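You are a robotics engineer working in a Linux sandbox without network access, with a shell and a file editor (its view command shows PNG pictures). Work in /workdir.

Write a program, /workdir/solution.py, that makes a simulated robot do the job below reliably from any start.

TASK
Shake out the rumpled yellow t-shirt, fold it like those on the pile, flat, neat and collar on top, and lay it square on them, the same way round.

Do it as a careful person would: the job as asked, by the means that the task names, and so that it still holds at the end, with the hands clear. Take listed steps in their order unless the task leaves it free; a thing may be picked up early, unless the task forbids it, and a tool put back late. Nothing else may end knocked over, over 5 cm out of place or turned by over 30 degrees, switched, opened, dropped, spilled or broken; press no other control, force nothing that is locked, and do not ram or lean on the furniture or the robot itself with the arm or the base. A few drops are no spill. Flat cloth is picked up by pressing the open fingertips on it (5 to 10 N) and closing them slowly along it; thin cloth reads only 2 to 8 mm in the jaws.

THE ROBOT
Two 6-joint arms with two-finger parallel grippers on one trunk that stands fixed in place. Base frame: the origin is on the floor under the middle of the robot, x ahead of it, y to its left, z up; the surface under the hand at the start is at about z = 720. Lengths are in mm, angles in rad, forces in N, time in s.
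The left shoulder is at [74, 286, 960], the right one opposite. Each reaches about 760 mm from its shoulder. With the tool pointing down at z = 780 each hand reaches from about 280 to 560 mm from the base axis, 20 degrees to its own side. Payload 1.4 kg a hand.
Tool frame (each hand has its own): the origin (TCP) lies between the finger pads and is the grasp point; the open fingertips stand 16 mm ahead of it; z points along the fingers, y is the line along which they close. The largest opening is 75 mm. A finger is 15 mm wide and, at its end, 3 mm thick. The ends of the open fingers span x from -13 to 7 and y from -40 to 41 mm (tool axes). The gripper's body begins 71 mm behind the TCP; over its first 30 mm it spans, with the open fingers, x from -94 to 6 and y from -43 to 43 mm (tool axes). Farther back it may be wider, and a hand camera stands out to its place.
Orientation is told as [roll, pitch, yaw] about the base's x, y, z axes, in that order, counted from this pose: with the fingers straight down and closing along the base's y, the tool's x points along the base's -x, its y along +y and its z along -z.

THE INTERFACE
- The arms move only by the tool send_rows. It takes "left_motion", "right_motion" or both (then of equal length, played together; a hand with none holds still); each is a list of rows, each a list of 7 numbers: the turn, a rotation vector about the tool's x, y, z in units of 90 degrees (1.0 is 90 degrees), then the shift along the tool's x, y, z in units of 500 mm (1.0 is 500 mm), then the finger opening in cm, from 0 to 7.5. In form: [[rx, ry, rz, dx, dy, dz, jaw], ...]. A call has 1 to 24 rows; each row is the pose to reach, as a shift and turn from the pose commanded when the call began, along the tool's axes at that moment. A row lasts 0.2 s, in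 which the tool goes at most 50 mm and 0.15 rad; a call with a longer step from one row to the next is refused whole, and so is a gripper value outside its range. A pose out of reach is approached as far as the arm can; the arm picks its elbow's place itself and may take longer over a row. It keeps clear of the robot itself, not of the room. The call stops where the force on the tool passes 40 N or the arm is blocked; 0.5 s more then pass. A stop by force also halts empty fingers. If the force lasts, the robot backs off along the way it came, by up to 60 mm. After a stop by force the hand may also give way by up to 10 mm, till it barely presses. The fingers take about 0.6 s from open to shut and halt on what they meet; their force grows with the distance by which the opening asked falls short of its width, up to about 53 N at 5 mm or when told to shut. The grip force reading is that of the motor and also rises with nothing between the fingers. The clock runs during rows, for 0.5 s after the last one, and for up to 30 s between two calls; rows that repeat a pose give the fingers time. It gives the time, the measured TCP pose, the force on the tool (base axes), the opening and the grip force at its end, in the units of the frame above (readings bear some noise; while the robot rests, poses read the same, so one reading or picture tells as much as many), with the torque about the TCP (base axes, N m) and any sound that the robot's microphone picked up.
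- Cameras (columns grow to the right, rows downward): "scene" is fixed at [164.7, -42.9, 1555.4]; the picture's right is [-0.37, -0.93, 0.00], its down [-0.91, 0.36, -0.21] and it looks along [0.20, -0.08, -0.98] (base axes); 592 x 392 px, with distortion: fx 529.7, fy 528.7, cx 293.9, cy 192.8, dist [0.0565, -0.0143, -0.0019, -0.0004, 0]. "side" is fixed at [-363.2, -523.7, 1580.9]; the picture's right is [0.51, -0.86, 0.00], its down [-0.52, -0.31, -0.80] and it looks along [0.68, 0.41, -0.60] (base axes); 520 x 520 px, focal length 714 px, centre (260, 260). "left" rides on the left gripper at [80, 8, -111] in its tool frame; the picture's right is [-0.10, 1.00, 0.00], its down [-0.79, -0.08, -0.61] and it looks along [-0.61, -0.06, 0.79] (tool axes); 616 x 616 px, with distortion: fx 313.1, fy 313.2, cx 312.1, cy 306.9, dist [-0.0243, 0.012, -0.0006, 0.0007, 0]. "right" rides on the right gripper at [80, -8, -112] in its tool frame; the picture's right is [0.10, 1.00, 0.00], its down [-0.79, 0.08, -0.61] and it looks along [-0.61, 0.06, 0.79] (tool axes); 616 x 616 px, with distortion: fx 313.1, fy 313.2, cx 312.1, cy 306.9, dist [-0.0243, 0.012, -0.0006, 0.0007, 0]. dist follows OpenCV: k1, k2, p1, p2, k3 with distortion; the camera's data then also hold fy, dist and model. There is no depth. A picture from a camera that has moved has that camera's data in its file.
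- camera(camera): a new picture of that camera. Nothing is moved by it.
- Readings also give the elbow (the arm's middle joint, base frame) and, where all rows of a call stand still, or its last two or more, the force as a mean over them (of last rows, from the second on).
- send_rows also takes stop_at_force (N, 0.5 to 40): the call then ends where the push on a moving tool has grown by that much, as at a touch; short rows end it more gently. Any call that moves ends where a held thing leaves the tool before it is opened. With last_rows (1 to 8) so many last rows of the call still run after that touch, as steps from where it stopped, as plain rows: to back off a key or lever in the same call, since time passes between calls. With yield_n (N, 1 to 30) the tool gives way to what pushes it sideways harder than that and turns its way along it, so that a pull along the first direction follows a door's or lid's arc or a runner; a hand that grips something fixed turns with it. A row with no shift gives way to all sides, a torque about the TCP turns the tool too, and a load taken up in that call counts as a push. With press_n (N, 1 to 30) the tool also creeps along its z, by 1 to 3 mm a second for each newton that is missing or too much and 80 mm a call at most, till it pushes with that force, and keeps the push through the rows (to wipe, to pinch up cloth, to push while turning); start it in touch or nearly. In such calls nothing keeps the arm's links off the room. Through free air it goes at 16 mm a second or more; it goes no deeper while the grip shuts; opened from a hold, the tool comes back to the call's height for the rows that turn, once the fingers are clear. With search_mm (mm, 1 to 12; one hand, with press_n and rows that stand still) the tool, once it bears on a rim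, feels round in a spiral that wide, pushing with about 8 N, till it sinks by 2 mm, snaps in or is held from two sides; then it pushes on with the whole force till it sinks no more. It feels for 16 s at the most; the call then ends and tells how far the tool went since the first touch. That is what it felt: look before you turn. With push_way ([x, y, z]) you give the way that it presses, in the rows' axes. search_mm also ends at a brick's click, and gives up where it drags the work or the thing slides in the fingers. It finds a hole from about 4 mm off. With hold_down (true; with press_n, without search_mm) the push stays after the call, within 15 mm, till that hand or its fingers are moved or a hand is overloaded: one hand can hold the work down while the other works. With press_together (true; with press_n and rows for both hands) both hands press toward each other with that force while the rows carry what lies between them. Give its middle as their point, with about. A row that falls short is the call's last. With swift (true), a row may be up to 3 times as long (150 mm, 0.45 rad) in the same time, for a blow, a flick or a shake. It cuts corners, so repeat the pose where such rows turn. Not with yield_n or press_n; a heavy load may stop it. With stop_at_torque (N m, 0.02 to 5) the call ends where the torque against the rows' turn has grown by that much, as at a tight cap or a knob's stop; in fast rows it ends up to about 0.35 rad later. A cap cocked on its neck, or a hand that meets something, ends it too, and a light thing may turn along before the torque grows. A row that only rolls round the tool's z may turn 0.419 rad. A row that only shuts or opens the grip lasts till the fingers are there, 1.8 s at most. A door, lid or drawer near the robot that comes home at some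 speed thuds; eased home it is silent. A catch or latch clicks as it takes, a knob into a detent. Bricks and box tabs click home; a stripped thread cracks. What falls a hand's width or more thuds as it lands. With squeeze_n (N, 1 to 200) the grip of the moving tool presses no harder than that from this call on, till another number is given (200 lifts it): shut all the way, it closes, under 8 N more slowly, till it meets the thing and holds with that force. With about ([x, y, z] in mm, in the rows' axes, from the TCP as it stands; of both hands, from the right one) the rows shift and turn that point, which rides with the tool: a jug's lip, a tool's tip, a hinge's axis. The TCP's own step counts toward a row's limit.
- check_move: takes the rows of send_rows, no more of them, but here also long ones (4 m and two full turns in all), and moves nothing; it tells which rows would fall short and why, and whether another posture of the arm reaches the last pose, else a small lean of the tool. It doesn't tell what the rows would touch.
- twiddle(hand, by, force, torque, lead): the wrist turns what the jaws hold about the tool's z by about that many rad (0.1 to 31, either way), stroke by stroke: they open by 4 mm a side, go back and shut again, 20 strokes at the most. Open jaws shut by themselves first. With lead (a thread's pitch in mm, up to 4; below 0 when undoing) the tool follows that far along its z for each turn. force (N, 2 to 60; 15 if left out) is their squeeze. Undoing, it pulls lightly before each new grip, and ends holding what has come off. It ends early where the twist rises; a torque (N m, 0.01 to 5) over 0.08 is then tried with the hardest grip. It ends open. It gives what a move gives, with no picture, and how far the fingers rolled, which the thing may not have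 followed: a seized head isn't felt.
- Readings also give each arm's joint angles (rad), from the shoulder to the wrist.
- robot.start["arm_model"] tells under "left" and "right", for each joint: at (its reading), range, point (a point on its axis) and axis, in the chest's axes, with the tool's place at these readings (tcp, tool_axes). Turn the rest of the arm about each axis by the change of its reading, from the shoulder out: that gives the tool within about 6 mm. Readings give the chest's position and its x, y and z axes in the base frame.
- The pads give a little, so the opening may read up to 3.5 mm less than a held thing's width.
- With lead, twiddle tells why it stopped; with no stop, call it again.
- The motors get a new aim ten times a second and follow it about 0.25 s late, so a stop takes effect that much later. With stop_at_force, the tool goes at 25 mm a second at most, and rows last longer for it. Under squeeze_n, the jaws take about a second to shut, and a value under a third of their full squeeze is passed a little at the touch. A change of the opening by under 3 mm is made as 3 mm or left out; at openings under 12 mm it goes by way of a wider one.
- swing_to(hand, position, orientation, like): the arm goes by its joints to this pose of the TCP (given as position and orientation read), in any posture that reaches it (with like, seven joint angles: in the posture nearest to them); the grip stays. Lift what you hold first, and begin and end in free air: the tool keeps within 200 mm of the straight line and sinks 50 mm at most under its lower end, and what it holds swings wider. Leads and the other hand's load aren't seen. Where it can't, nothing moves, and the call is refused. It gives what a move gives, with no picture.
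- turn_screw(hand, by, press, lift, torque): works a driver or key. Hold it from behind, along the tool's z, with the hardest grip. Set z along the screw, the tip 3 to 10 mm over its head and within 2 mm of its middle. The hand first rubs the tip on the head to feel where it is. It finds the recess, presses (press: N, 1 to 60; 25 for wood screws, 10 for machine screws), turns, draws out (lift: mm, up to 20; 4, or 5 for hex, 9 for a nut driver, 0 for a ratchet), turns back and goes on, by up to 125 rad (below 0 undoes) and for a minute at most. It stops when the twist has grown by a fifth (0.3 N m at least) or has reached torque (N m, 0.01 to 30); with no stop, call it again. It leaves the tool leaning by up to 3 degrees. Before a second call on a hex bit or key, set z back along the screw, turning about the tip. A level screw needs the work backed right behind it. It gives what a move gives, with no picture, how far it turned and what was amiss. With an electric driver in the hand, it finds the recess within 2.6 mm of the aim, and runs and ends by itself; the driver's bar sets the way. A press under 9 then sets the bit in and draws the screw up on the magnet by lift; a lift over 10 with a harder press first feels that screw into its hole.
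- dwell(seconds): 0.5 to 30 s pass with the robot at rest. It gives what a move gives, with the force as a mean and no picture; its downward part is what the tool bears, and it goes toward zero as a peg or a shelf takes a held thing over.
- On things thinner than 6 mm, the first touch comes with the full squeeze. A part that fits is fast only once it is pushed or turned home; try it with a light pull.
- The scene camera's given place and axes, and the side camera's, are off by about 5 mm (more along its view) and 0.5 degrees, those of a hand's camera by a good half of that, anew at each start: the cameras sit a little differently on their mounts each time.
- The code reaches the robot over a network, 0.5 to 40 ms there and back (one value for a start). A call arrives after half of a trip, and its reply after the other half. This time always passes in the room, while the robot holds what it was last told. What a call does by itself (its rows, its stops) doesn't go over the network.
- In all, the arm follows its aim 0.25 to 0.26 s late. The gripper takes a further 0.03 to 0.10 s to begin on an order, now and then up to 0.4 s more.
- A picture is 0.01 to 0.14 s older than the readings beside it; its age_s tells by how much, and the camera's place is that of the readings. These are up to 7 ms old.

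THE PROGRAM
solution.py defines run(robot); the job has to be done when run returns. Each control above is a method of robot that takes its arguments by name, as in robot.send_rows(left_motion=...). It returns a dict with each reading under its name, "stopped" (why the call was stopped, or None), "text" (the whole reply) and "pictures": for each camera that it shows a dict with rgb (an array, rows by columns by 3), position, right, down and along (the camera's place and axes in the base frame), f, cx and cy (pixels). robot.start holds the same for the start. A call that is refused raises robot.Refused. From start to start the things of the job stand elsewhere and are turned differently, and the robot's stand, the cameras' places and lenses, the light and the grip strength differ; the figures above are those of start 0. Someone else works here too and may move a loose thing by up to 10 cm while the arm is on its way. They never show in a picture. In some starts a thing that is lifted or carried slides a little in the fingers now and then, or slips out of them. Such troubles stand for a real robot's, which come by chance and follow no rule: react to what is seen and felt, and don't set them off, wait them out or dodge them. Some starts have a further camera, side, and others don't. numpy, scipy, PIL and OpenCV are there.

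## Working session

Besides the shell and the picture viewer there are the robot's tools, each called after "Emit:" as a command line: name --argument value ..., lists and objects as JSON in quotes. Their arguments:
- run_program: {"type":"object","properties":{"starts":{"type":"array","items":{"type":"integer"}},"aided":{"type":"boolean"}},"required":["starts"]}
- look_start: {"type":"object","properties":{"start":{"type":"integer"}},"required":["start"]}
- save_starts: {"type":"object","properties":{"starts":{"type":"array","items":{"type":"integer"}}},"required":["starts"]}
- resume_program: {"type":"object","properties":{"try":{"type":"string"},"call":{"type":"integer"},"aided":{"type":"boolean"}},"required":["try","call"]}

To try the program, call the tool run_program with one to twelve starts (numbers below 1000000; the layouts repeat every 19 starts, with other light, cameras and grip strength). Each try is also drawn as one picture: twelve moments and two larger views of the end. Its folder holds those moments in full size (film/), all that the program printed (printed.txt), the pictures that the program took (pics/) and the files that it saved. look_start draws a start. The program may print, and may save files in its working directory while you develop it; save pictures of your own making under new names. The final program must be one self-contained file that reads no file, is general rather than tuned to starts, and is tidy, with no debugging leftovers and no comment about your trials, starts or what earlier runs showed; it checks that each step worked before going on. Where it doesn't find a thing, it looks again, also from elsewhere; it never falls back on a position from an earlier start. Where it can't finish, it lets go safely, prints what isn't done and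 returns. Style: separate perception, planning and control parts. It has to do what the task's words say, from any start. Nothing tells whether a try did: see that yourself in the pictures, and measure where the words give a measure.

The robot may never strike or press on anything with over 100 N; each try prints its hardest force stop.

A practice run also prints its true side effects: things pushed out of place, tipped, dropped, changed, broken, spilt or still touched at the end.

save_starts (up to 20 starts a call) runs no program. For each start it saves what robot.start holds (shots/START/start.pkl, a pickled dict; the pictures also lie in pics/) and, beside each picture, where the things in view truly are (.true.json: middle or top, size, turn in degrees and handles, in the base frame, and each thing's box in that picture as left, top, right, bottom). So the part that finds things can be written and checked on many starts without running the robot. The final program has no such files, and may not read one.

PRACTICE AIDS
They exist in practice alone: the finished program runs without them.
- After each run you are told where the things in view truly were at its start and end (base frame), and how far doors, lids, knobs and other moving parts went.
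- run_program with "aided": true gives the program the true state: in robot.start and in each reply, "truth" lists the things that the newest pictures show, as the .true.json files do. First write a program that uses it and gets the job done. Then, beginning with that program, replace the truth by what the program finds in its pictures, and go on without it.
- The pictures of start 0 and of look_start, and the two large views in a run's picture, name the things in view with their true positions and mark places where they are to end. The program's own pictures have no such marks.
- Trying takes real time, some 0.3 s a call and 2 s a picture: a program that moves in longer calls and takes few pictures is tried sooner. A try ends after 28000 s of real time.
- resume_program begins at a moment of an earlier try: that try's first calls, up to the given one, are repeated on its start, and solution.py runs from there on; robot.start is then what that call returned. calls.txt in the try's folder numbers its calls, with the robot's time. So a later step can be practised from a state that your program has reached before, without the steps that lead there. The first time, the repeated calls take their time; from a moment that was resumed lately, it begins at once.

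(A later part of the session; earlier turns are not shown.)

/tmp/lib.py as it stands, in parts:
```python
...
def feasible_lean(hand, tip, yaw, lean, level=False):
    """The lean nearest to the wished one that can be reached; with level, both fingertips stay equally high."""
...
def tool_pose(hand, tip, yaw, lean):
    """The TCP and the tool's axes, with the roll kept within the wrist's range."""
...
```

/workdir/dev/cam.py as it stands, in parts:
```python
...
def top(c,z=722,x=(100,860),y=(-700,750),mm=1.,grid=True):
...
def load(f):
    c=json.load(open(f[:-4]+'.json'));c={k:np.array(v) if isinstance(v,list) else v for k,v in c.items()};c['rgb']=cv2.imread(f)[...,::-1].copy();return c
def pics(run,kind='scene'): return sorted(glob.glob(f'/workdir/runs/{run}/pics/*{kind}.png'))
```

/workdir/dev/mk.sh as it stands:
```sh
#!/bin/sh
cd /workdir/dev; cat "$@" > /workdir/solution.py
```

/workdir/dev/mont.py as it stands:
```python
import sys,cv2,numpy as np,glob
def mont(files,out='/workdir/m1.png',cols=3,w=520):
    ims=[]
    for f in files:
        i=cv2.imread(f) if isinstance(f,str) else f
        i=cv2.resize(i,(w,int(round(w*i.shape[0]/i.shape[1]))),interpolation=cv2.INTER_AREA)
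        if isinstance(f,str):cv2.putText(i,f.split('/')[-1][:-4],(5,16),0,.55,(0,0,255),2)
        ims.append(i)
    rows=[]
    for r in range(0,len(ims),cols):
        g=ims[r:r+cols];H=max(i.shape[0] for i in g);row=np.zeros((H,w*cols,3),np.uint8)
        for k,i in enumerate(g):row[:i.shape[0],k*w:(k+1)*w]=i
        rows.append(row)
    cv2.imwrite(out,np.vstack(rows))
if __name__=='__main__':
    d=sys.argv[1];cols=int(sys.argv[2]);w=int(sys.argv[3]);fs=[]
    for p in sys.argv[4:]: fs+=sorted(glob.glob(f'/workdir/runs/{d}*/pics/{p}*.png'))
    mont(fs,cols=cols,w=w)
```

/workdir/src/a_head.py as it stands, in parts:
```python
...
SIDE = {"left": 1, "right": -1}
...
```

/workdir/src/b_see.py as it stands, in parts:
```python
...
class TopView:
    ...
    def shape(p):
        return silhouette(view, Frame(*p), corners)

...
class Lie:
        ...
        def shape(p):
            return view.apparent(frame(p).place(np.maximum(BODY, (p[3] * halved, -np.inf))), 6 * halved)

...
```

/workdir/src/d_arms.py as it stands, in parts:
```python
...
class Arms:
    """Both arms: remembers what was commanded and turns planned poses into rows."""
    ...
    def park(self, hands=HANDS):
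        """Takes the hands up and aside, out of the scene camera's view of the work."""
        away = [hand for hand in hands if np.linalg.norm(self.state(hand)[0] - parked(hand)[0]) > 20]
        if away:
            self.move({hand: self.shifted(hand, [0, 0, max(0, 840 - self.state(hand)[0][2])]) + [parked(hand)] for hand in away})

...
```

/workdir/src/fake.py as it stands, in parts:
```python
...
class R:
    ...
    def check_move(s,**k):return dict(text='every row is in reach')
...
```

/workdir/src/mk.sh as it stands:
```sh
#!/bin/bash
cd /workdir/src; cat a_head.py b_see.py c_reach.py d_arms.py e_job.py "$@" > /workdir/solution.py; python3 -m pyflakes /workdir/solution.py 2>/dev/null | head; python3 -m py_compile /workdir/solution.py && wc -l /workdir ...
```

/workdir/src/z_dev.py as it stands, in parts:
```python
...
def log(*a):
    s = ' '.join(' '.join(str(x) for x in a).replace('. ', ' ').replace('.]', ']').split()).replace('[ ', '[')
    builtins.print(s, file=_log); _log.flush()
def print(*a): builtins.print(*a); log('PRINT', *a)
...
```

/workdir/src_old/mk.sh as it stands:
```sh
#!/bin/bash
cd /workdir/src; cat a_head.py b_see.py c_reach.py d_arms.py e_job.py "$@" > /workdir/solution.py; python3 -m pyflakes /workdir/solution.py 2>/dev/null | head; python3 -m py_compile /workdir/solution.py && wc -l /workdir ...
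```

Emit:
run_program --starts '[185,186,187,188,190,191,192,196,200,170,189,208]' --aided true

```text
start 185: the program ran to its end; ended at 179 s after 120 calls; force stops 0; side effects: none; picture: runs/024_start185/film.png
truly, at the start (base frame, mm): yellow t-shirt middle [394.0, -85.0, 722.0], its own corners (two of the hem, then the upper outer ends) [[168.0, 88.0, 722.0], [157.0, -244.0, 722.0], [501.0, -341.0, 723.0], [516.0, 163.0, 723.0]], the middle of its top edge [597.0, -92.0, 722.0], 100% lying open; folded yellow t-shirt middle [371.0, -488.0, 751.0], turned -89.0 degrees; folded yellow t-shirt middle [369.0, -485.0, 730.0], turned -91.0 degrees; checked tea towel middle [364.0, 360.0, 733.0], its own corners [[203.0, 254.0, 721.0], [487.0, 213.0, 721.0], [517.0, 466.0, 721.0], [240.0, 479.0, 721.0]], 48% lying open
truly, at the end (base frame, mm): yellow t-shirt middle [375.0, -481.0, 773.0], its own corners (two of the hem, then the upper outer ends) [[454.0, -466.0, 763.0], [435.0, -526.0, 766.0], [364.0, -490.0, 763.0], [394.0, -448.0, 762.0]], the middle of its top edge [497.0, -442.0, 763.0], 31% lying open; folded yellow t-shirt middle [399.0, -482.0, 751.0], turned -90.0 degrees; checked tea towel middle [364.0, 360.0, 733.0], its own corners [[203.0, 254.0, 721.0], [482.0, 211.0, 721.0], [517.0, 466.0, 721.0], [240.0, 479.0, 721.0]], 48% lying open; folded yellow t-shirt middle [399.0, -476.0, 730.0], turned -89.0 degrees
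on pile [-17.  -3.]

start 186: the program ran to its end; ended at 182 s after 143 calls; force stops 0; side effects: none; picture: runs/024_start186/film.png
truly, at the start (base frame, mm): yellow t-shirt middle [397.0, 70.0, 722.0], its own corners (two of the hem, then the upper outer ends) [[159.0, 228.0, 722.0], [172.0, -105.0, 722.0], [521.0, -177.0, 723.0], [502.0, 327.0, 723.0]], the middle of its top edge [600.0, 78.0, 722.0], 100% lying open; folded yellow t-shirt middle [371.0, -338.0, 751.0], turned -89.0 degrees; folded yellow t-shirt middle [369.0, -335.0, 730.0], turned -91.0 degrees; checked tea towel middle [364.0, 510.0, 733.0], its own corners [[203.0, 404.0, 721.0], [487.0, 364.0, 721.0], [517.0, 617.0, 721.0], [239.0, 629.0, 721.0]], 48% lying open
truly, at the end (base frame, mm): yellow t-shirt middle [408.0, -334.0, 761.0], its own corners (two of the hem, then the upper outer ends) [[464.0, -194.0, 724.0], [486.0, -444.0, 752.0], [455.0, -352.0, 763.0], [394.0, -216.0, 721.0]], the middle of its top edge [510.0, -351.0, 760.0], 33% lying open; folded yellow t-shirt middle [386.0, -357.0, 751.0], turned -87.0 degrees; folded yellow t-shirt middle [385.0, -356.0, 730.0], turned -88.0 degrees; checked tea towel middle [364.0, 510.0, 733.0], its own corners [[203.0, 404.0, 721.0], [487.0, 364.0, 721.0], [517.0, 617.0, 721.0], [239.0, 629.0, 721.0]], 48% lying open
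on pile [-16.  15.]
Trouble: the left hand could not pinch the cloth
Not done: the pile does not slide

start 187: the program ran to its end; ended at 159 s after 98 calls; force stops 0; side effects: none; picture: runs/024_start187/film.png
truly, at the start (base frame, mm): yellow t-shirt middle [546.0, 68.0, 722.0], its own corners (two of the hem, then the upper outer ends) [[301.0, 214.0, 722.0], [330.0, -118.0, 722.0], [682.0, -173.0, 723.0], [639.0, 330.0, 723.0]], the middle of its top edge [748.0, 86.0, 722.0], 100% lying open; folded yellow t-shirt middle [471.0, -338.0, 751.0], turned -89.0 degrees; folded yellow t-shirt middle [469.0, -335.0, 730.0], turned -91.0 degrees
truly, at the end (base frame, mm): yellow t-shirt middle [426.0, -334.0, 779.0], its own corners (two of the hem, then the upper outer ends) [[508.0, -298.0, 766.0], [472.0, -340.0, 767.0], [419.0, -280.0, 763.0], [464.0, -308.0, 763.0]], the middle of its top edge [546.0, -329.0, 763.0], 27% lying open; folded yellow t-shirt middle [439.0, -331.0, 751.0], turned -88.0 degrees; folded yellow t-shirt middle [446.0, -331.0, 730.0], turned -89.0 degrees; checked tea towel middle [464.0, 510.0, 733.0], its own corners [[303.0, 404.0, 721.0], [587.0, 363.0, 721.0], [617.0, 616.0, 721.0], [340.0, 629.0, 721.0]], 48% lying open
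on pile [-11. -11.]

start 188: the program ran to its end; ended at 170 s after 100 calls; force stops 0; side effects: none; picture: runs/024_start188/film.png
truly, at the start (base frame, mm): yellow t-shirt middle [460.0, 110.0, 722.0], its own corners (two of the hem, then the upper outer ends) [[221.0, 266.0, 722.0], [236.0, -67.0, 722.0], [586.0, -137.0, 723.0], [563.0, 367.0, 723.0]], the middle of its top edge [663.0, 119.0, 722.0], 100% lying open; folded yellow t-shirt middle [371.0, -288.0, 751.0], turned -89.0 degrees; folded yellow t-shirt middle [369.0, -285.0, 730.0], turned -91.0 degrees; checked tea towel middle [364.0, 560.0, 733.0], its own corners [[203.0, 454.0, 721.0], [487.0, 413.0, 721.0], [517.0, 666.0, 721.0], [240.0, 679.0, 721.0]], 48% lying open
truly, at the end (base frame, mm): yellow t-shirt middle [368.0, -283.0, 780.0], its own corners (two of the hem, then the upper outer ends) [[408.0, -165.0, 751.0], [435.0, -314.0, 763.0], [378.0, -254.0, 763.0], [401.0, -221.0, 771.0]], the middle of its top edge [475.0, -261.0, 763.0], 26% lying open; folded yellow t-shirt middle [380.0, -276.0, 751.0], turned -87.0 degrees; checked tea towel middle [364.0, 560.0, 733.0], its own corners [[203.0, 454.0, 721.0], [487.0, 413.0, 721.0], [517.0, 666.0, 721.0], [240.0, 679.0, 721.0]], 48% lying open; folded yellow t-shirt middle [380.0, -275.0, 730.0], turned -88.0 degrees
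on pile [-17. -20.]

start 190: the program ran to its end; ended at 173 s after 114 calls; force stops 0; side effects: none; picture: runs/024_start190/film.png
truly, at the start (base frame, mm): yellow t-shirt middle [422.0, -74.0, 722.0], its own corners (two of the hem, then the upper outer ends) [[198.0, 102.0, 722.0], [183.0, -230.0, 722.0], [525.0, -332.0, 723.0], [548.0, 172.0, 723.0]], the middle of its top edge [625.0, -84.0, 722.0], 100% lying open; checked tea towel middle [364.0, 360.0, 733.0], its own corners [[203.0, 254.0, 721.0], [487.0, 213.0, 721.0], [517.0, 466.0, 721.0], [240.0, 479.0, 721.0]], 48% lying open; folded yellow t-shirt middle [371.0, -488.0, 751.0], turned -89.0 degrees; folded yellow t-shirt middle [369.0, -485.0, 730.0], turned -91.0 degrees
truly, at the end (base frame, mm): yellow t-shirt middle [354.0, -500.0, 775.0], its own corners (two of the hem, then the upper outer ends) [[370.0, -364.0, 722.0], [426.0, -522.0, 763.0], [334.0, -493.0, 763.0], [405.0, -419.0, 774.0]], the middle of its top edge [470.0, -480.0, 763.0], 30% lying open; folded yellow t-shirt middle [371.0, -490.0, 751.0], turned -86.0 degrees; checked tea towel middle [362.0, 357.0, 733.0], its own corners [[203.0, 254.0, 721.0], [404.0, 197.0, 721.0], [538.0, 462.0, 721.0], [240.0, 479.0, 721.0]], 50% lying open; folded yellow t-shirt middle [370.0, -488.0, 730.0], turned -86.0 degrees
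on pile [-13.  -4.]

start 191: the program ran to its end; ended at 160 s after 102 calls; force stops 0; side effects: none; picture: runs/024_start191/film.png
truly, at the start (base frame, mm): yellow t-shirt middle [421.0, 15.0, 722.0], its own corners (two of the hem, then the upper outer ends) [[183.0, 172.0, 722.0], [197.0, -161.0, 722.0], [546.0, -232.0, 722.0], [525.0, 272.0, 723.0]], the middle of its top edge [624.0, 23.0, 722.0], 100% lying open; folded yellow t-shirt middle [371.0, -388.0, 751.0], turned -89.0 degrees; folded yellow t-shirt middle [369.0, -385.0, 730.0], turned -91.0 degrees; checked tea towel middle [364.0, 460.0, 733.0], its own corners [[203.0, 354.0, 721.0], [487.0, 313.0, 721.0], [517.0, 566.0, 721.0], [240.0, 579.0, 721.0]], 48% lying open
truly, at the end (base frame, mm): yellow t-shirt middle [383.0, -380.0, 774.0], its own corners (two of the hem, then the upper outer ends) [[440.0, -376.0, 776.0], [463.0, -394.0, 763.0], [395.0, -346.0, 762.0], [396.0, -359.0, 766.0]], the middle of its top edge [504.0, -349.0, 763.0], 30% lying open; folded yellow t-shirt middle [410.0, -385.0, 751.0], turned -85.0 degrees; checked tea towel middle [364.0, 460.0, 733.0], its own corners [[203.0, 354.0, 721.0], [487.0, 313.0, 721.0], [517.0, 566.0, 721.0], [240.0, 579.0, 721.0]], 48% lying open; folded yellow t-shirt middle [407.0, -381.0, 730.0], turned -89.0 degrees
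on pile [-11. -15.]

start 192: the program ran to its end; ended at 159 s after 102 calls; force stops 0; side effects: none; picture: runs/024_start192/film.png
truly, at the start (base frame, mm): yellow t-shirt middle [428.0, -19.0, 722.0], its own corners (two of the hem, then the upper outer ends) [[202.0, 154.0, 722.0], [192.0, -179.0, 722.0], [535.0, -275.0, 722.0], [550.0, 229.0, 723.0]], the middle of its top edge [631.0, -25.0, 722.0], 100% lying open; folded yellow t-shirt middle [371.0, -438.0, 751.0], turned -89.0 degrees; folded yellow t-shirt middle [369.0, -435.0, 730.0], turned -91.0 degrees; checked tea towel middle [364.0, 410.0, 733.0], its own corners [[203.0, 304.0, 721.0], [487.0, 263.0, 721.0], [517.0, 516.0, 721.0], [240.0, 529.0, 721.0]], 48% lying open
truly, at the end (base frame, mm): yellow t-shirt middle [366.0, -443.0, 776.0], its own corners (two of the hem, then the upper outer ends) [[450.0, -428.0, 763.0], [419.0, -481.0, 767.0], [372.0, -439.0, 762.0], [358.0, -419.0, 762.0]], the middle of its top edge [477.0, -401.0, 766.0], 29% lying open; folded yellow t-shirt middle [382.0, -444.0, 751.0], turned -86.0 degrees; checked tea towel middle [364.0, 410.0, 733.0], its own corners [[203.0, 304.0, 721.0], [486.0, 263.0, 721.0], [517.0, 516.0, 721.0], [240.0, 529.0, 721.0]], 48% lying open; folded yellow t-shirt middle [382.0, -437.0, 730.0], turned -88.0 degrees
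on pile [-22.  -7.]

start 196: the program ran to its end; ended at 172 s after 109 calls; force stops 0; side effects: none; picture: runs/024_start196/film.png
truly, at the start (base frame, mm): yellow t-shirt middle [396.0, 24.0, 722.0], its own corners (two of the hem, then the upper outer ends) [[161.0, 185.0, 722.0], [169.0, -148.0, 722.0], [517.0, -225.0, 723.0], [505.0, 279.0, 723.0]], the middle of its top edge [599.0, 29.0, 722.0], 100% lying open; folded yellow t-shirt middle [371.0, -388.0, 751.0], turned -89.0 degrees; folded yellow t-shirt middle [369.0, -385.0, 730.0], turned -91.0 degrees; checked tea towel middle [364.0, 460.0, 733.0], its own corners [[203.0, 354.0, 721.0], [487.0, 313.0, 721.0], [517.0, 566.0, 721.0], [240.0, 579.0, 721.0]], 48% lying open
truly, at the end (base frame, mm): yellow t-shirt middle [356.0, -385.0, 772.0], its own corners (two of the hem, then the upper outer ends) [[386.0, -367.0, 775.0], [414.0, -418.0, 769.0], [346.0, -389.0, 762.0], [367.0, -363.0, 762.0]], the middle of its top edge [492.0, -352.0, 763.0], 33% lying open; folded yellow t-shirt middle [401.0, -392.0, 751.0], turned -85.0 degrees; checked tea towel middle [364.0, 460.0, 733.0], its own corners [[203.0, 354.0, 721.0], [487.0, 313.0, 721.0], [517.0, 566.0, 721.0], [240.0, 579.0, 721.0]], 48% lying open; folded yellow t-shirt middle [397.0, -384.0, 730.0], turned -89.0 degrees
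on pile [-19.  -9.]

start 200: the program ran to its end; ended at 155 s after 109 calls; force stops 0; side effects: none; picture: runs/024_start200/film.png
truly, at the start (base frame, mm): yellow t-shirt middle [401.0, 25.0, 722.0], its own corners (two of the hem, then the upper outer ends) [[159.0, 177.0, 722.0], [181.0, -156.0, 722.0], [532.0, -219.0, 723.0], [499.0, 284.0, 723.0]], the middle of its top edge [604.0, 38.0, 722.0], 100% lying open; folded yellow t-shirt middle [371.0, -388.0, 751.0], turned -89.0 degrees; folded yellow t-shirt middle [369.0, -385.0, 730.0], turned -91.0 degrees; checked tea towel middle [364.0, 460.0, 733.0], its own corners [[203.0, 354.0, 721.0], [487.0, 313.0, 721.0], [517.0, 566.0, 721.0], [240.0, 579.0, 721.0]], 48% lying open
truly, at the end (base frame, mm): yellow t-shirt middle [360.0, -377.0, 765.0], its own corners (two of the hem, then the upper outer ends) [[473.0, -293.0, 722.0], [402.0, -401.0, 780.0], [411.0, -365.0, 763.0], [303.0, -272.0, 721.0]], the middle of its top edge [472.0, -384.0, 762.0], 28% lying open; folded yellow t-shirt middle [356.0, -404.0, 751.0], turned -93.0 degrees; folded yellow t-shirt middle [354.0, -408.0, 730.0], turned -94.0 degrees; checked tea towel middle [364.0, 460.0, 733.0], its own corners [[203.0, 354.0, 721.0], [487.0, 313.0, 721.0], [517.0, 566.0, 721.0], [240.0, 579.0, 721.0]], 48% lying open
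on pile [-0. -5.]
Trouble: the left hand did not get to its place

start 170: the program ran to its end; ended at 99 s after 66 calls; force stops 0; side effects: none; picture: runs/024_start170/film.png
truly, at the start (base frame, mm): yellow t-shirt middle [302.0, 144.0, 747.0], its own corners (two of the hem, then the upper outer ends) [[294.0, 137.0, 721.0], [351.0, 153.0, 721.0], [390.0, 163.0, 722.0], [213.0, 121.0, 721.0]], the middle of its top edge [403.0, 108.0, 723.0], 24% lying open; folded yellow t-shirt middle [371.0, -388.0, 751.0], turned -89.0 degrees; checked tea towel middle [364.0, 460.0, 733.0], its own corners [[203.0, 354.0, 721.0], [487.0, 314.0, 721.0], [517.0, 567.0, 721.0], [239.0, 579.0, 721.0]], 48% lying open; folded yellow t-shirt middle [369.0, -385.0, 730.0], turned -91.0 degrees
truly, at the end (base frame, mm): yellow t-shirt middle [297.0, 47.0, 727.0], its own corners (two of the hem, then the upper outer ends) [[494.0, 181.0, 723.0], [469.0, -109.0, 722.0], [277.0, -169.0, 721.0], [255.0, 250.0, 727.0]], the middle of its top edge [171.0, 25.0, 722.0], 70% lying open; folded yellow t-shirt middle [371.0, -388.0, 751.0], turned -89.0 degrees; checked tea towel middle [364.0, 460.0, 733.0], its own corners [[203.0, 354.0, 721.0], [487.0, 314.0, 721.0], [517.0, 567.0, 721.0], [239.0, 579.0, 721.0]], 48% lying open; folded yellow t-shirt middle [369.0, -385.0, 730.0], turned -91.0 degrees

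start 189: the program ran to its end; ended at 79 s after 45 calls; force stops 0; side effects: none; picture: runs/024_start189/film.png
truly, at the start (base frame, mm): yellow t-shirt middle [302.0, 144.0, 747.0], its own corners (two of the hem, then the upper outer ends) [[294.0, 137.0, 721.0], [351.0, 153.0, 721.0], [390.0, 163.0, 722.0], [213.0, 121.0, 721.0]], the middle of its top edge [403.0, 108.0, 723.0], 24% lying open; folded yellow t-shirt middle [371.0, -388.0, 751.0], turned -89.0 degrees; folded yellow t-shirt middle [369.0, -385.0, 730.0], turned -91.0 degrees
truly, at the end (base frame, mm): yellow t-shirt middle [435.0, 20.0, 732.0], its own corners (two of the hem, then the upper outer ends) [[652.0, -56.0, 733.0], [531.0, -64.0, 732.0], [221.0, -10.0, 732.0], [586.0, 63.0, 721.0]], the middle of its top edge [345.0, -4.0, 722.0], 37% lying open; folded yellow t-shirt middle [371.0, -388.0, 751.0], turned -89.0 degrees; folded yellow t-shirt middle [369.0, -385.0, 730.0], turned -91.0 degrees; checked tea towel middle [364.0, 460.0, 733.0], its own corners [[203.0, 354.0, 721.0], [487.0, 313.0, 721.0], [517.0, 566.0, 721.0], [240.0, 579.0, 721.0]], 48% lying open
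solution.py:162: RuntimeWarning: divide by zero encountered in scalar divide
  return wrong / inside.sum()

start 208: the program ran to its end; ended at 80 s after 44 calls; force stops 0; side effects: none; picture: runs/024_start208/film.png
truly, at the start (base frame, mm): yellow t-shirt middle [302.0, 144.0, 747.0], its own corners (two of the hem, then the upper outer ends) [[294.0, 137.0, 721.0], [351.0, 153.0, 721.0], [390.0, 163.0, 722.0], [213.0, 121.0, 721.0]], the middle of its top edge [403.0, 108.0, 723.0], 24% lying open; folded yellow t-shirt middle [371.0, -388.0, 751.0], turned -89.0 degrees; folded yellow t-shirt middle [369.0, -385.0, 730.0], turned -91.0 degrees; checked tea towel middle [364.0, 460.0, 733.0], its own corners [[203.0, 354.0, 721.0], [487.0, 313.0, 721.0], [517.0, 566.0, 721.0], [240.0, 579.0, 721.0]], 48% lying open
truly, at the end (base frame, mm): yellow t-shirt middle [345.0, 8.0, 742.0], its own corners (two of the hem, then the upper outer ends) [[415.0, 15.0, 722.0], [474.0, 21.0, 725.0], [482.0, 12.0, 724.0], [231.0, 27.0, 736.0]], the middle of its top edge [412.0, -21.0, 764.0], 24% lying open; folded yellow t-shirt middle [371.0, -388.0, 751.0], turned -89.0 degrees; checked tea towel middle [364.0, 460.0, 733.0], its own corners [[203.0, 354.0, 721.0], [487.0, 313.0, 721.0], [517.0, 566.0, 721.0], [240.0, 579.0, 721.0]], 48% lying open; folded yellow t-shirt middle [369.0, -385.0, 730.0], turned -91.0 degrees
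solution.py:162: RuntimeWarning: divide by zero encountered in scalar divide
  return wrong / inside.sum()
```

```bash
cd /workdir/dev; python3 st.py '024_*' 6 260 R P
```

```text
(no output)
```

View /workdir/m1.png

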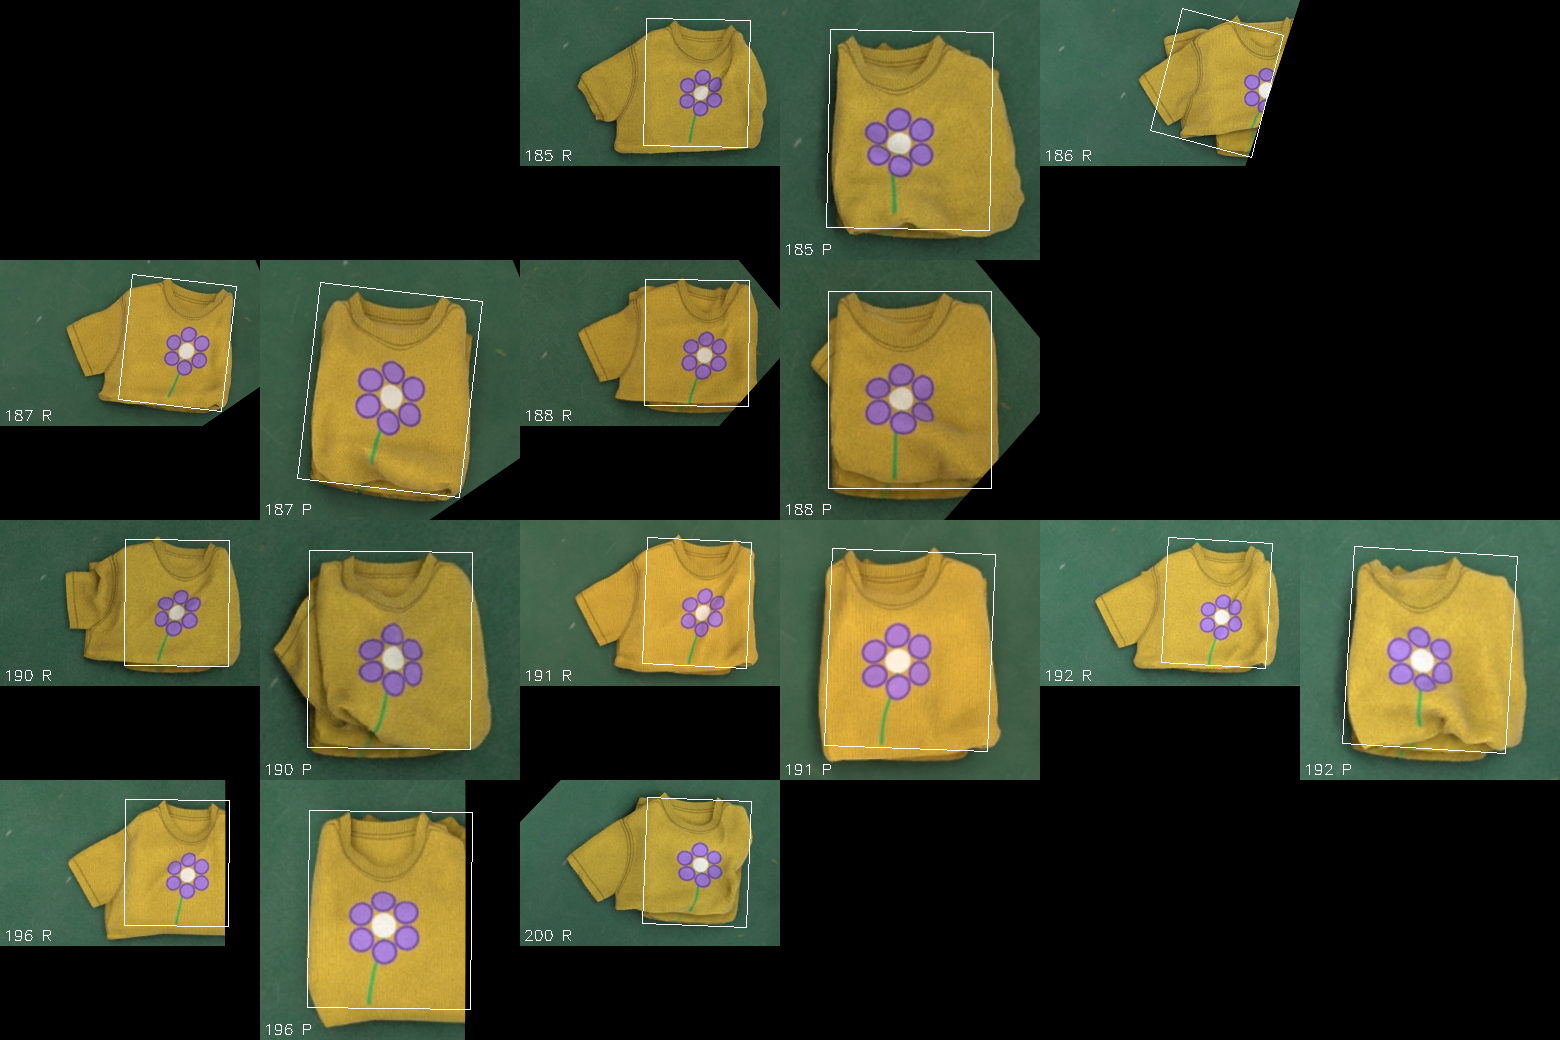

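```bash
cd /workdir/runs; for s in 185 186 187 188 190 191 192 196 200; do echo "$s $(grep -E 'refined' 024_start$s/log.txt | cut -c15-) $(sed -n '/fold_right/,/check_packet/p' 024_start$s/log.txt | grep -E 'rose|!' | sed -E 's/.*rose \|(.).* w([0-9.]+).*/\1\2/' | cut -c1-90 | tr '\n' ' ') z: $(grep '^z' 024_start$s/log.txt | awk '{printf $2" "}')"; done; grep -hv PIC 024_start186/log.txt | sed -n '/fetch_pile/,/fold_right/p' | grep -v '^z' | cut -c1-100;  grep -hv PIC 024_start200/log.txt | sed -n '/fold_left/,/FAILED/p' | cut -c1-200; for s in 170 189 208; do echo == $s; grep -E "outline|grasp|rose|PRINT|!" 024_start$s/log.txt | sed -E 's/array//g; s/ d\[.*F\[.*\] w/ w/' | cut -c1-120; done; cd ../dev; python3 st.py '024_start170' 4 380 N; mv ../m1.png /tmp/a.png; python3 st.py '024_start189' 4 380 N; mv ../m1.png /tmp/b.png;python3 st.py '024_start208' 4 380 N; python3 -c "
from cam import *
rows=[]
for s,f in ((170,'/tmp/a.png'),(189,'/tmp/b.png'),(208,'/workdir/m1.png')):
    a=cv2.imread(f)[:,380:1140]; e=top(load(pics('024_start%d'%s)[-1]),z=728,y=(-330,350),x=(150,730),mm=680/380,grid=False)
    rows.append(np.hstack([a[:e.shape[0]],e[:a.shape[0],:380]]))
cv2.imwrite('/workdir/m1.png',np.vstack(rows))"
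```

```text
185  F(385,-189,-1.1) l6.0 r6.3 l3.3 r6.6  z: 6 7 8 9 7 7 8 9 10 6 8 8 3 10 8 10 7 9 9 11 11 7 8 8 
186  F(414,-179,-0.5) l2.7 r6.3 l0.0 l0.0 l0.0  z: 7 9 9 10 8 9 11 9 8 8 7 8 7 7 6 9 6 9 8 7 7 8 9 6 8 10 
187  F(419,-169,-6.7) l5.1 r8.4 l1.8 r5.4  z: 10 7 8 11 5 7 4 7 7 7 8 11 
188  F(400,-146,-0.1) l7.9 r7.9 l2.9 r4.3  z: 7 8 8 11 9 8 5 10 10 5 10 9 
190  F(417,-183,-0.8) l6.5 r6.8 l2.2 r3.8  z: 7 9 8 8 6 8 9 10 6 7 10 9 8 9 8 8 12 5 6 
191  F(413,-184,-2.3) l7.0 r7.0 l6.7 r5.1  z: 8 9 9 9 8 8 9 9 2 11 9 7 8 8 8 8 
192  F(393,-182,-3.3) l6.9 r6.6 l3.3 r4.2  z: 7 8 7 7 7 8 9 8 6 8 9 9 9 6 9 8 
196  F(409,-175,-0.7) l6.1 r5.4 l4.1 r3.7  z: 8 9 8 8 7 8 9 9 4 10 10 9 8 8 8 9 
200  F(385,-194,-2.2) l4.8 r6.5  z: 8 9 9 8 7 9 10 6 9 8 6 9 9 8 8 9 10 7 
> 20 fetch_pile Lie1 F(89,44,3.5) e218 m0.008 fl[303 -2] real 478
= fit_pile F(381,-329,-1.5) m0.053 s0.50
> 22 slide_pile F(428,-180,0.0) real 485
= fit_pile F(380,-354,-1.4) m0.069 s0.49
= fit_pile F(413,-266,-1.1) m0.041 s0.35
= fit_pile F(414,-179,-0.5) m0.038 s0.35
> 38 see_shirt real 571
= read_lie Lie1 F(88,50,3.1) e218 m0.010 fl[304 -6]
= fit_pile F(405,-94,-14.7) m0.194 s0.93
= refined_pile F(414,-179,-0.5)
> 40 fold_right Lie1 F(88,50,3.1) e218 m0.010 fl[304 -6] real 576
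> 65 fold_left Lie1 F(90,97,-7.7) e215 m0.008 fl[311 -2] real 1653
PRINT on pile [-0 -5]
[71] t=114 press |l [341 -107 744] y-2 l[-3 0] d[-3 6 -30] F[1 2 3] w52.1 0
FAILED fold_left the left hand did not get to its place
== 170
= fit_outline F(-0,8,46.4) m0.26 face-1
= edge_grasp None
= corner_grasp {'left': ([220., 92])}
[10] t=15 rose |l [221 93 740] y-30 l[16 -9] w5.7 6
= fit_outline F(553,-137,130.2) m0.57 face-1
= edge_grasp None
= corner_grasp {'left': ([243., 12]), 'right': ([536., -103])}
[24] t=40 rose |r [534 -101 727] y64 l[-3 -6] w4.0 52
[29] t=47 rose |l [240 7 737] y4 l[12 1] w3.3 53
= fit_outline F(517,-127,157.4) m0.39 face1
= edge_grasp None
= corner_grasp {'left': ([245., 169]), 'right': ([365., -197])}
[47] t=73 rose |r [362 -194 735] y39 l[-0 -0] w2.6 52
[52] t=80 rose |l [241 164 739] y-21 l[7 -3] w3.3 52
== 189
= fit_outline F(0,30,44.4) m0.24 face-1
= edge_grasp None
= corner_grasp {'left': ([224., 100])}
[10] t=15 rose |l [223 106 744] y-30 l[14 -8] w3.6 8
= fit_outline F(-175,-96,70.0) m4.27 face-1
= edge_grasp None
= corner_grasp {'left': ([485., 30])}
[24] t=39 rose |l [485 28 727] y-30 l[-4 2] w2.9 53
= fit_outline F(209,-70,37.4) m0.61 face-1
= edge_grasp None
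= corner_grasp {'left': ([252., 37])}
[37] t=65 rose |l [253 38 735] y-30 l[1 -0] w7.1 12
== 208
= fit_outline F(385,252,-170.2) m0.35 face-1
= edge_grasp None
= corner_grasp {'left': ([215., 105])}
[10] t=15 rose |l [214 108 742] y-30 l[18 -10] w4.0 52
= fit_outline F(-269,-21,49.4) m8.33 face-1
= edge_grasp None
= corner_grasp {'left': ([256., 13])}
[23] t=38 rose |l [257 14 740] y-30 l[-0 -0] w8.1 49
= fit_outline F(-228,53,67.2) m16.63 face-1
= edge_grasp None
= corner_grasp {'left': ([248., 12])}
[36] t=60 rose |l [248 10 740] y-30 l[3 -1] w10.8 47
```

View /workdir/m1.png

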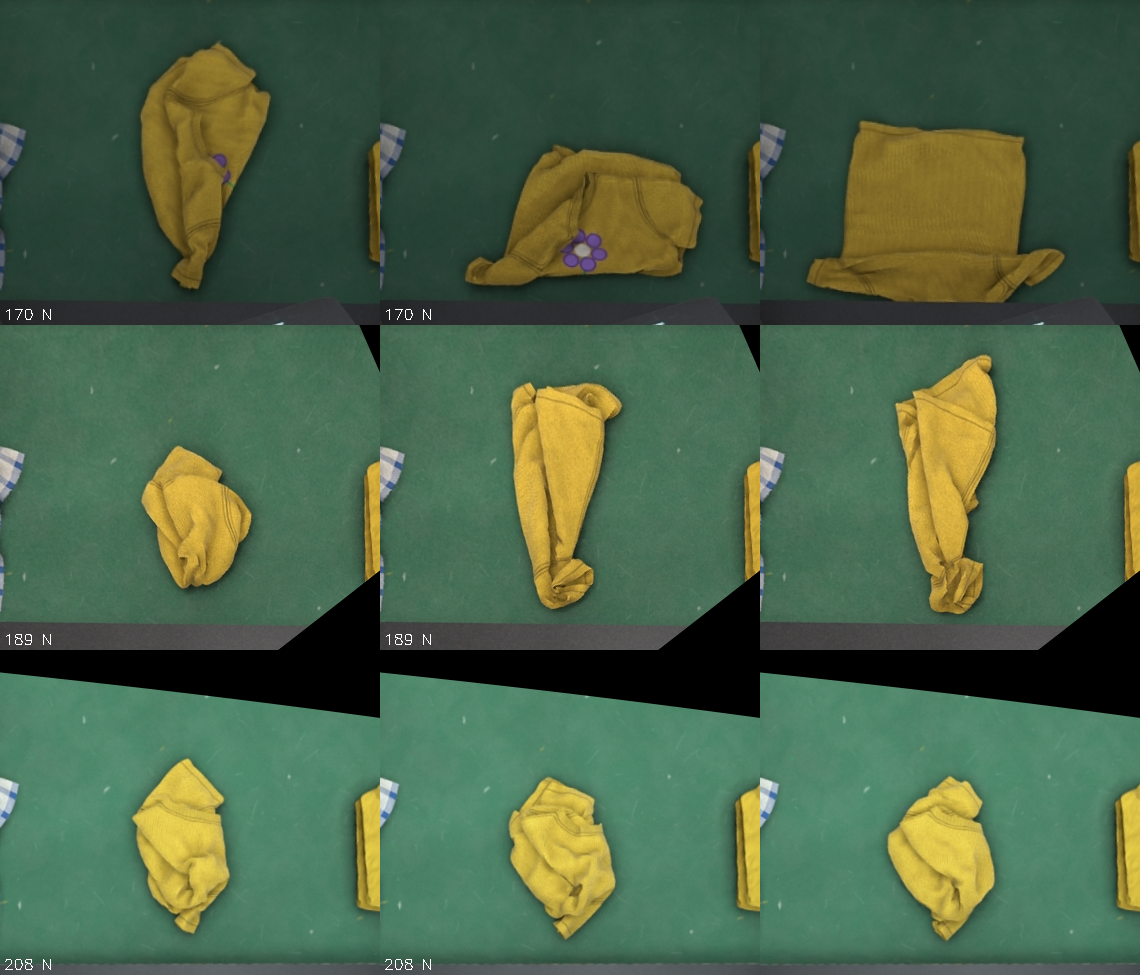

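```bash
cd /workdir/dev; ls ../runs/022_start180/pics | tr '\n' ' '; ls ../runs/022_start180/film | tr '\n' ' '; for s in 174 176 178 180 182 184; do sed -n '/fold_onto/,/packet/p' ../runs/022_start$s/log.txt | grep -E 'rose|mv' | sed -E 's/ F\[[^]]*\]//g; s/t=[0-9]+ //' | cut -c1-150 | head -5 | tail -n $([ $s = 180 ] && echo 5 || echo 1); done; python3 - <<'E'
from cam import *
from mont import mont
ims=[]
for s in (180,176,182):
    L=[l for l in open(f'../runs/022_start{s}/log.txt') if l.startswith('PIC') and ' right ' in l]; f=pics(f'022_start{s}','right'); f=f[len(f)-len(L):]
    ims+=[cv2.imread(x) for l,x in zip(L,f) if 'fold_onto' in l]
mont(ims,cols=6,w=260)
E
```

```text
000_left.json 000_left.png 000_right.json 000_right.png 000_scene.json 000_scene.png 000_side.json 000_side.png 003_right.json 003_right.png 004_scene.json 004_scene.png 006_scene.json 006_scene.png 024_scene.json 024_scene.png 026_right.json 026_right.png 036_right.json 036_right.png 046_right.json 046_right.png 049_scene.json 049_scene.png 067_right.json 067_right.png 069_right.json 069_right.png 077_scene.json 077_scene.png 079_right.json 079_right.png 088_right.json 088_right.png 097_right.json 097_right.png 100_scene.json 100_scene.png 101_side.json 101_side.png 00_0s.png 01_7s.png 02_26s.png 03_34s.png 04_45s.png 05_59s.png 06_72s.png 07_83s.png 08_96s.png 09_101s.png 10_121s.png 11_121s.png [57] mv |l [342 -247 795] y0 l[-12 42] d[4 -0 7] w6.5 17 |r [468 -239 789] y0 l[8 -4] d[2 6 1] w6.5 19
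[56] mv |l [348 -244 794] y0 l[-12 42] d[5 -2 6] w6.8 16 |r [459 -234 794] y0 l[8 -4] d[0 8 6] w6.5 37
[56] mv |l [353 -239 793] y2 l[-12 42] d[6 2 5] w6.3 33 |r [460 -234 789] y2 l[8 -4] d[-3 4 1] w6.9 22
[46] rose |l [340 -21 733] y1 l[-0 -0] d[-2 -4 -2] w4.3 51
[53] rose |r [471 -11 729] y1 l[-3 -0] d[2 1 -2] w4.8 52
[54] mv |l [333 -254 1065] y-1 l[-14 50] d[-0 4 -2] w4.2 52 |r [463 -265 1061] y-1 l[-20 -14] d[3 -3 -6] w4.8 52
[56] mv |l [338 -83 929] y-1 l[-12 42] d[1 0 -1] w4.2 52 |r [465 -91 927] y-1 l[-2 -10] d[1 -5 -3] w4.8 52
[58] mv |l [336 -245 793] y-1 l[-12 42] d[3 1 5] w4.2 52 |r [461 -250 789] y-1 l[8 -4] d[1 -1 1] w4.8 51
[65] mv |l [367 -245 793] y-2 l[-12 42] d[4 2 5] w6.4 19 |r [492 -251 789] y-2 l[8 -4] d[1 1 1] w4.8 60
[58] mv |l [332 -246 792] y0 l[-12 42] d[1 5 4] w4.8 58 |r [454 -251 788] y0 l[8 -4] d[-1 -0 0] w4.6 58
```

View /workdir/m1.png

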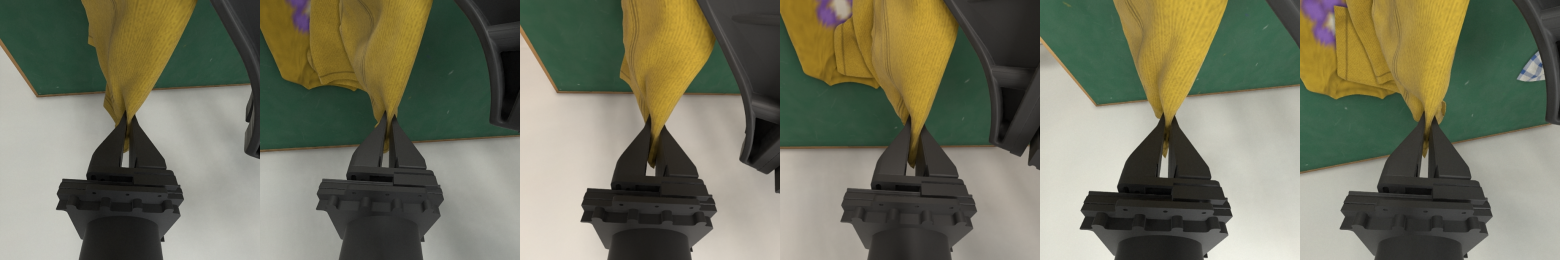

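```bash
cd /workdir/src; cat > x4.py <<'E'

def _run(robot):
    arms = Arms(robot); arms.park()
    def ok(L, R):
        m = {}
        for h, (t, y, l) in (('left', L), ('right', R)):
            t = np.array(t, float); l = feasible_lean(h, t, y, l); m[h + '_motion'] = arms.rows(h, [tool_pose(h, t + [0, 150 * SIDE[h], 0], y, feasible_lean(h, t + [0, 150 * SIDE[h], 0], y, l)), tool_pose(h, t, y, l)])
        tx = robot._r.check_move(**m)['text']
        return '.' if 'short' not in tx else 'X' if 'itself' in tx or 'other' in tx or 'robot' in tx else 'r', tx
    P = [(-20, 6), (-20, 135), (-70, 210), (-170, 150), (-250, 70), (-250, 340)]
    last = ''
    for span in (125, 147):
      for yl, ll, yr, lr in [(0, (-12, 42), 0, (8, -4)), (0, (-30, 0), 0, (8, 0)), (0, (-30, 12), 0, (8, -4)), (0, (-22, 20), 0, (8, -4)), (0, (-15, 25), 0, (8, -12)), (-30, (0, 0), -30, (0, 0)), (-40, (0, 0), -40, (0, 0)),
                           (-20, (-15, 6), -20, (8, -3)), (-20, (-22, 8), -20, (8, -3)), (-30, (-15, 8), -30, (6, -3)), (0, (-15, 10), -30, (6, -3)), (0, (-15, 0), 40, (6, 3)), (-90, (0, 0), 90, (0, 0)), (-90, (0, 0), -90, (0, 0))]:
        o = ''
        for y, h in P:
            c, tx = ok(((335, y, 720 + h), yl, ll), ((335 + span + 50 * (yl == -90), y, 720 + h), yr, lr)); o += c
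            if c != '.': last = tx
        builtins.print(span, yl, ll, yr, lr, o)
    builtins.print(last[:400])
    for yl in (0, -25, -90): builtins.print([feasible_lean('left', np.array([335., y, 720 + h]), yl, (-20 * (yl > -90), 0)).tolist() for y, h in P])
    for yr in (0, -25, 90, -90): builtins.print([feasible_lean('right', np.array([490., y, 720 + h]), yr, (8 * (abs(yr) < 90), 0)).tolist() for y, h in P])
E
./mk.sh z_dev.py x4.py
```

```text
984 /workdir/solution.py
```

Emit:
run_program --starts '[1]' --aided true

```text
start 1: the program ran to its end; ended at 9 s after 171 calls; force stops 0; side effects: none; picture: runs/025_start1/film.png
truly, at the start (base frame, mm): yellow t-shirt middle [421.0, 15.0, 722.0], its own corners (two of the hem, then the upper outer ends) [[183.0, 172.0, 722.0], [197.0, -161.0, 722.0], [546.0, -232.0, 722.0], [525.0, 272.0, 723.0]], the middle of its top edge [624.0, 23.0, 722.0], 100% lying open; folded yellow t-shirt middle [371.0, -388.0, 751.0], turned -89.0 degrees; checked tea towel middle [364.0, 460.0, 733.0], its own corners [[203.0, 354.0, 721.0], [487.0, 313.0, 721.0], [517.0, 566.0, 721.0], [240.0, 579.0, 721.0]], 48% lying open; folded yellow t-shirt middle [369.0, -385.0, 730.0], turned -91.0 degrees
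truly, at the end (base frame, mm): yellow t-shirt middle [421.0, 15.0, 722.0], its own corners (two of the hem, then the upper outer ends) [[183.0, 172.0, 722.0], [197.0, -161.0, 722.0], [546.0, -232.0, 722.0], [525.0, 272.0, 723.0]], the middle of its top edge [624.0, 23.0, 722.0], 100% lying open; folded yellow t-shirt middle [371.0, -388.0, 751.0], turned -89.0 degrees; folded yellow t-shirt middle [369.0, -385.0, 730.0], turned -91.0 degrees; checked tea towel middle [364.0, 460.0, 733.0], its own corners [[203.0, 354.0, 721.0], [487.0, 313.0, 721.0], [517.0, 566.0, 721.0], [240.0, 579.0, 721.0]], 48% lying open
125 0 (-12, 42) 0 (8, -4) ......
125 0 (-30, 0) 0 (8, 0) ...X.X
125 0 (-30, 12) 0 (8, -4) .....X
125 0 (-22, 20) 0 (8, -4) ......
125 0 (-15, 25) 0 (8, -12) ......
125 -30 (0, 0) -30 (0, 0) ..X...
125 -40 (0, 0) -40 (0, 0) XXX...
125 -20 (-15, 6) -20 (8, -3) ..XX..
125 -20 (-22, 8) -20 (8, -3) ...X..
125 -30 (-15, 8) -30 (6, -3) ..X...
125 0 (-15, 10) -30 (6, -3) ......
125 0 (-15, 0) 40 (6, 3) ..XX..
125 -90 (0, 0) 90 (0, 0) .XXX..
125 -90 (0, 0) -90 (0, 0) ..X...
147 0 (-12, 42) 0 (8, -4) ......
147 0 (-30, 0) 0 (8, 0) ....XX
147 0 (-30, 12) 0 (8, -4) ...XXX
147 0 (-22, 20) 0 (8, -4) ...X..
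147 0 (-15, 25) 0 (8, -12) ......
147 -30 (0, 0) -30 (0, 0) XXX...
147 -40 (0, 0) -40 (0, 0) X.X...
147 -20 (-15, 6) -20 (8, -3) ..XX..
147 -20 (-22, 8) -20 (8, -3) ...X..
147 -30 (-15, 8) -30 (6, -3) ...X..
147 0 (-15, 10) -30 (6, -3) ...X..
147 0 (-15, 0) 40 (6, 3) .XXX..
147 -90 (0, 0) 90 (0, 0) .XX..X
147 -90 (0, 0) -90 (0, 0) ..XX.X
left hand would fall short: row 2 (row 2: the arm would meet the other arm; short by 14.0 mm and 0.0 rad; another posture of the arm reaches the last pose)
right hand would fall short: row 2 (row 2: the arm would meet the other arm; short by 10.0 mm and 0.0 rad; another posture of the arm reaches the last pose)
[[-20.0, 0.0], [-20.0, 0.0], [-20.0, 0.0], [-24.0, 4.0], [-26.0, 16.0], [-36.0, 36.0]]
[[-20.0, 0.0], [-20.0, 0.0], [-20.0, 0.0], [-24.0, 8.0], [-30.0, 18.0], [-38.0, 38.0]]
[[0.0, 0.0], [0.0, 0.0], [-6.0, 4.0], [-10.0, 16.0], [-12.0, 28.0], [-22.0, 48.0]]
[[-2.0, -8.0], [-8.0, -8.0], [-10.0, -8.0], [2.0, -4.0], [8.0, 0.0], [-22.0, -8.0]]
[[0.0, -6.0], [-6.0, -6.0], [-8.0, -6.0], [2.0, 0.0], [8.0, 0.0], [-22.0, 0.0]]
[[-4.0, 0.0], [-6.0, -6.0], [-8.0, -4.0], [0.0, 0.0], [0.0, 0.0], [-18.0, 0.0]]
[[0.0, 0.0], [0.0, 0.0], [-2.0, -2.0], [0.0, 0.0], [0.0, 0.0], [-16.0, -6.0]]
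```

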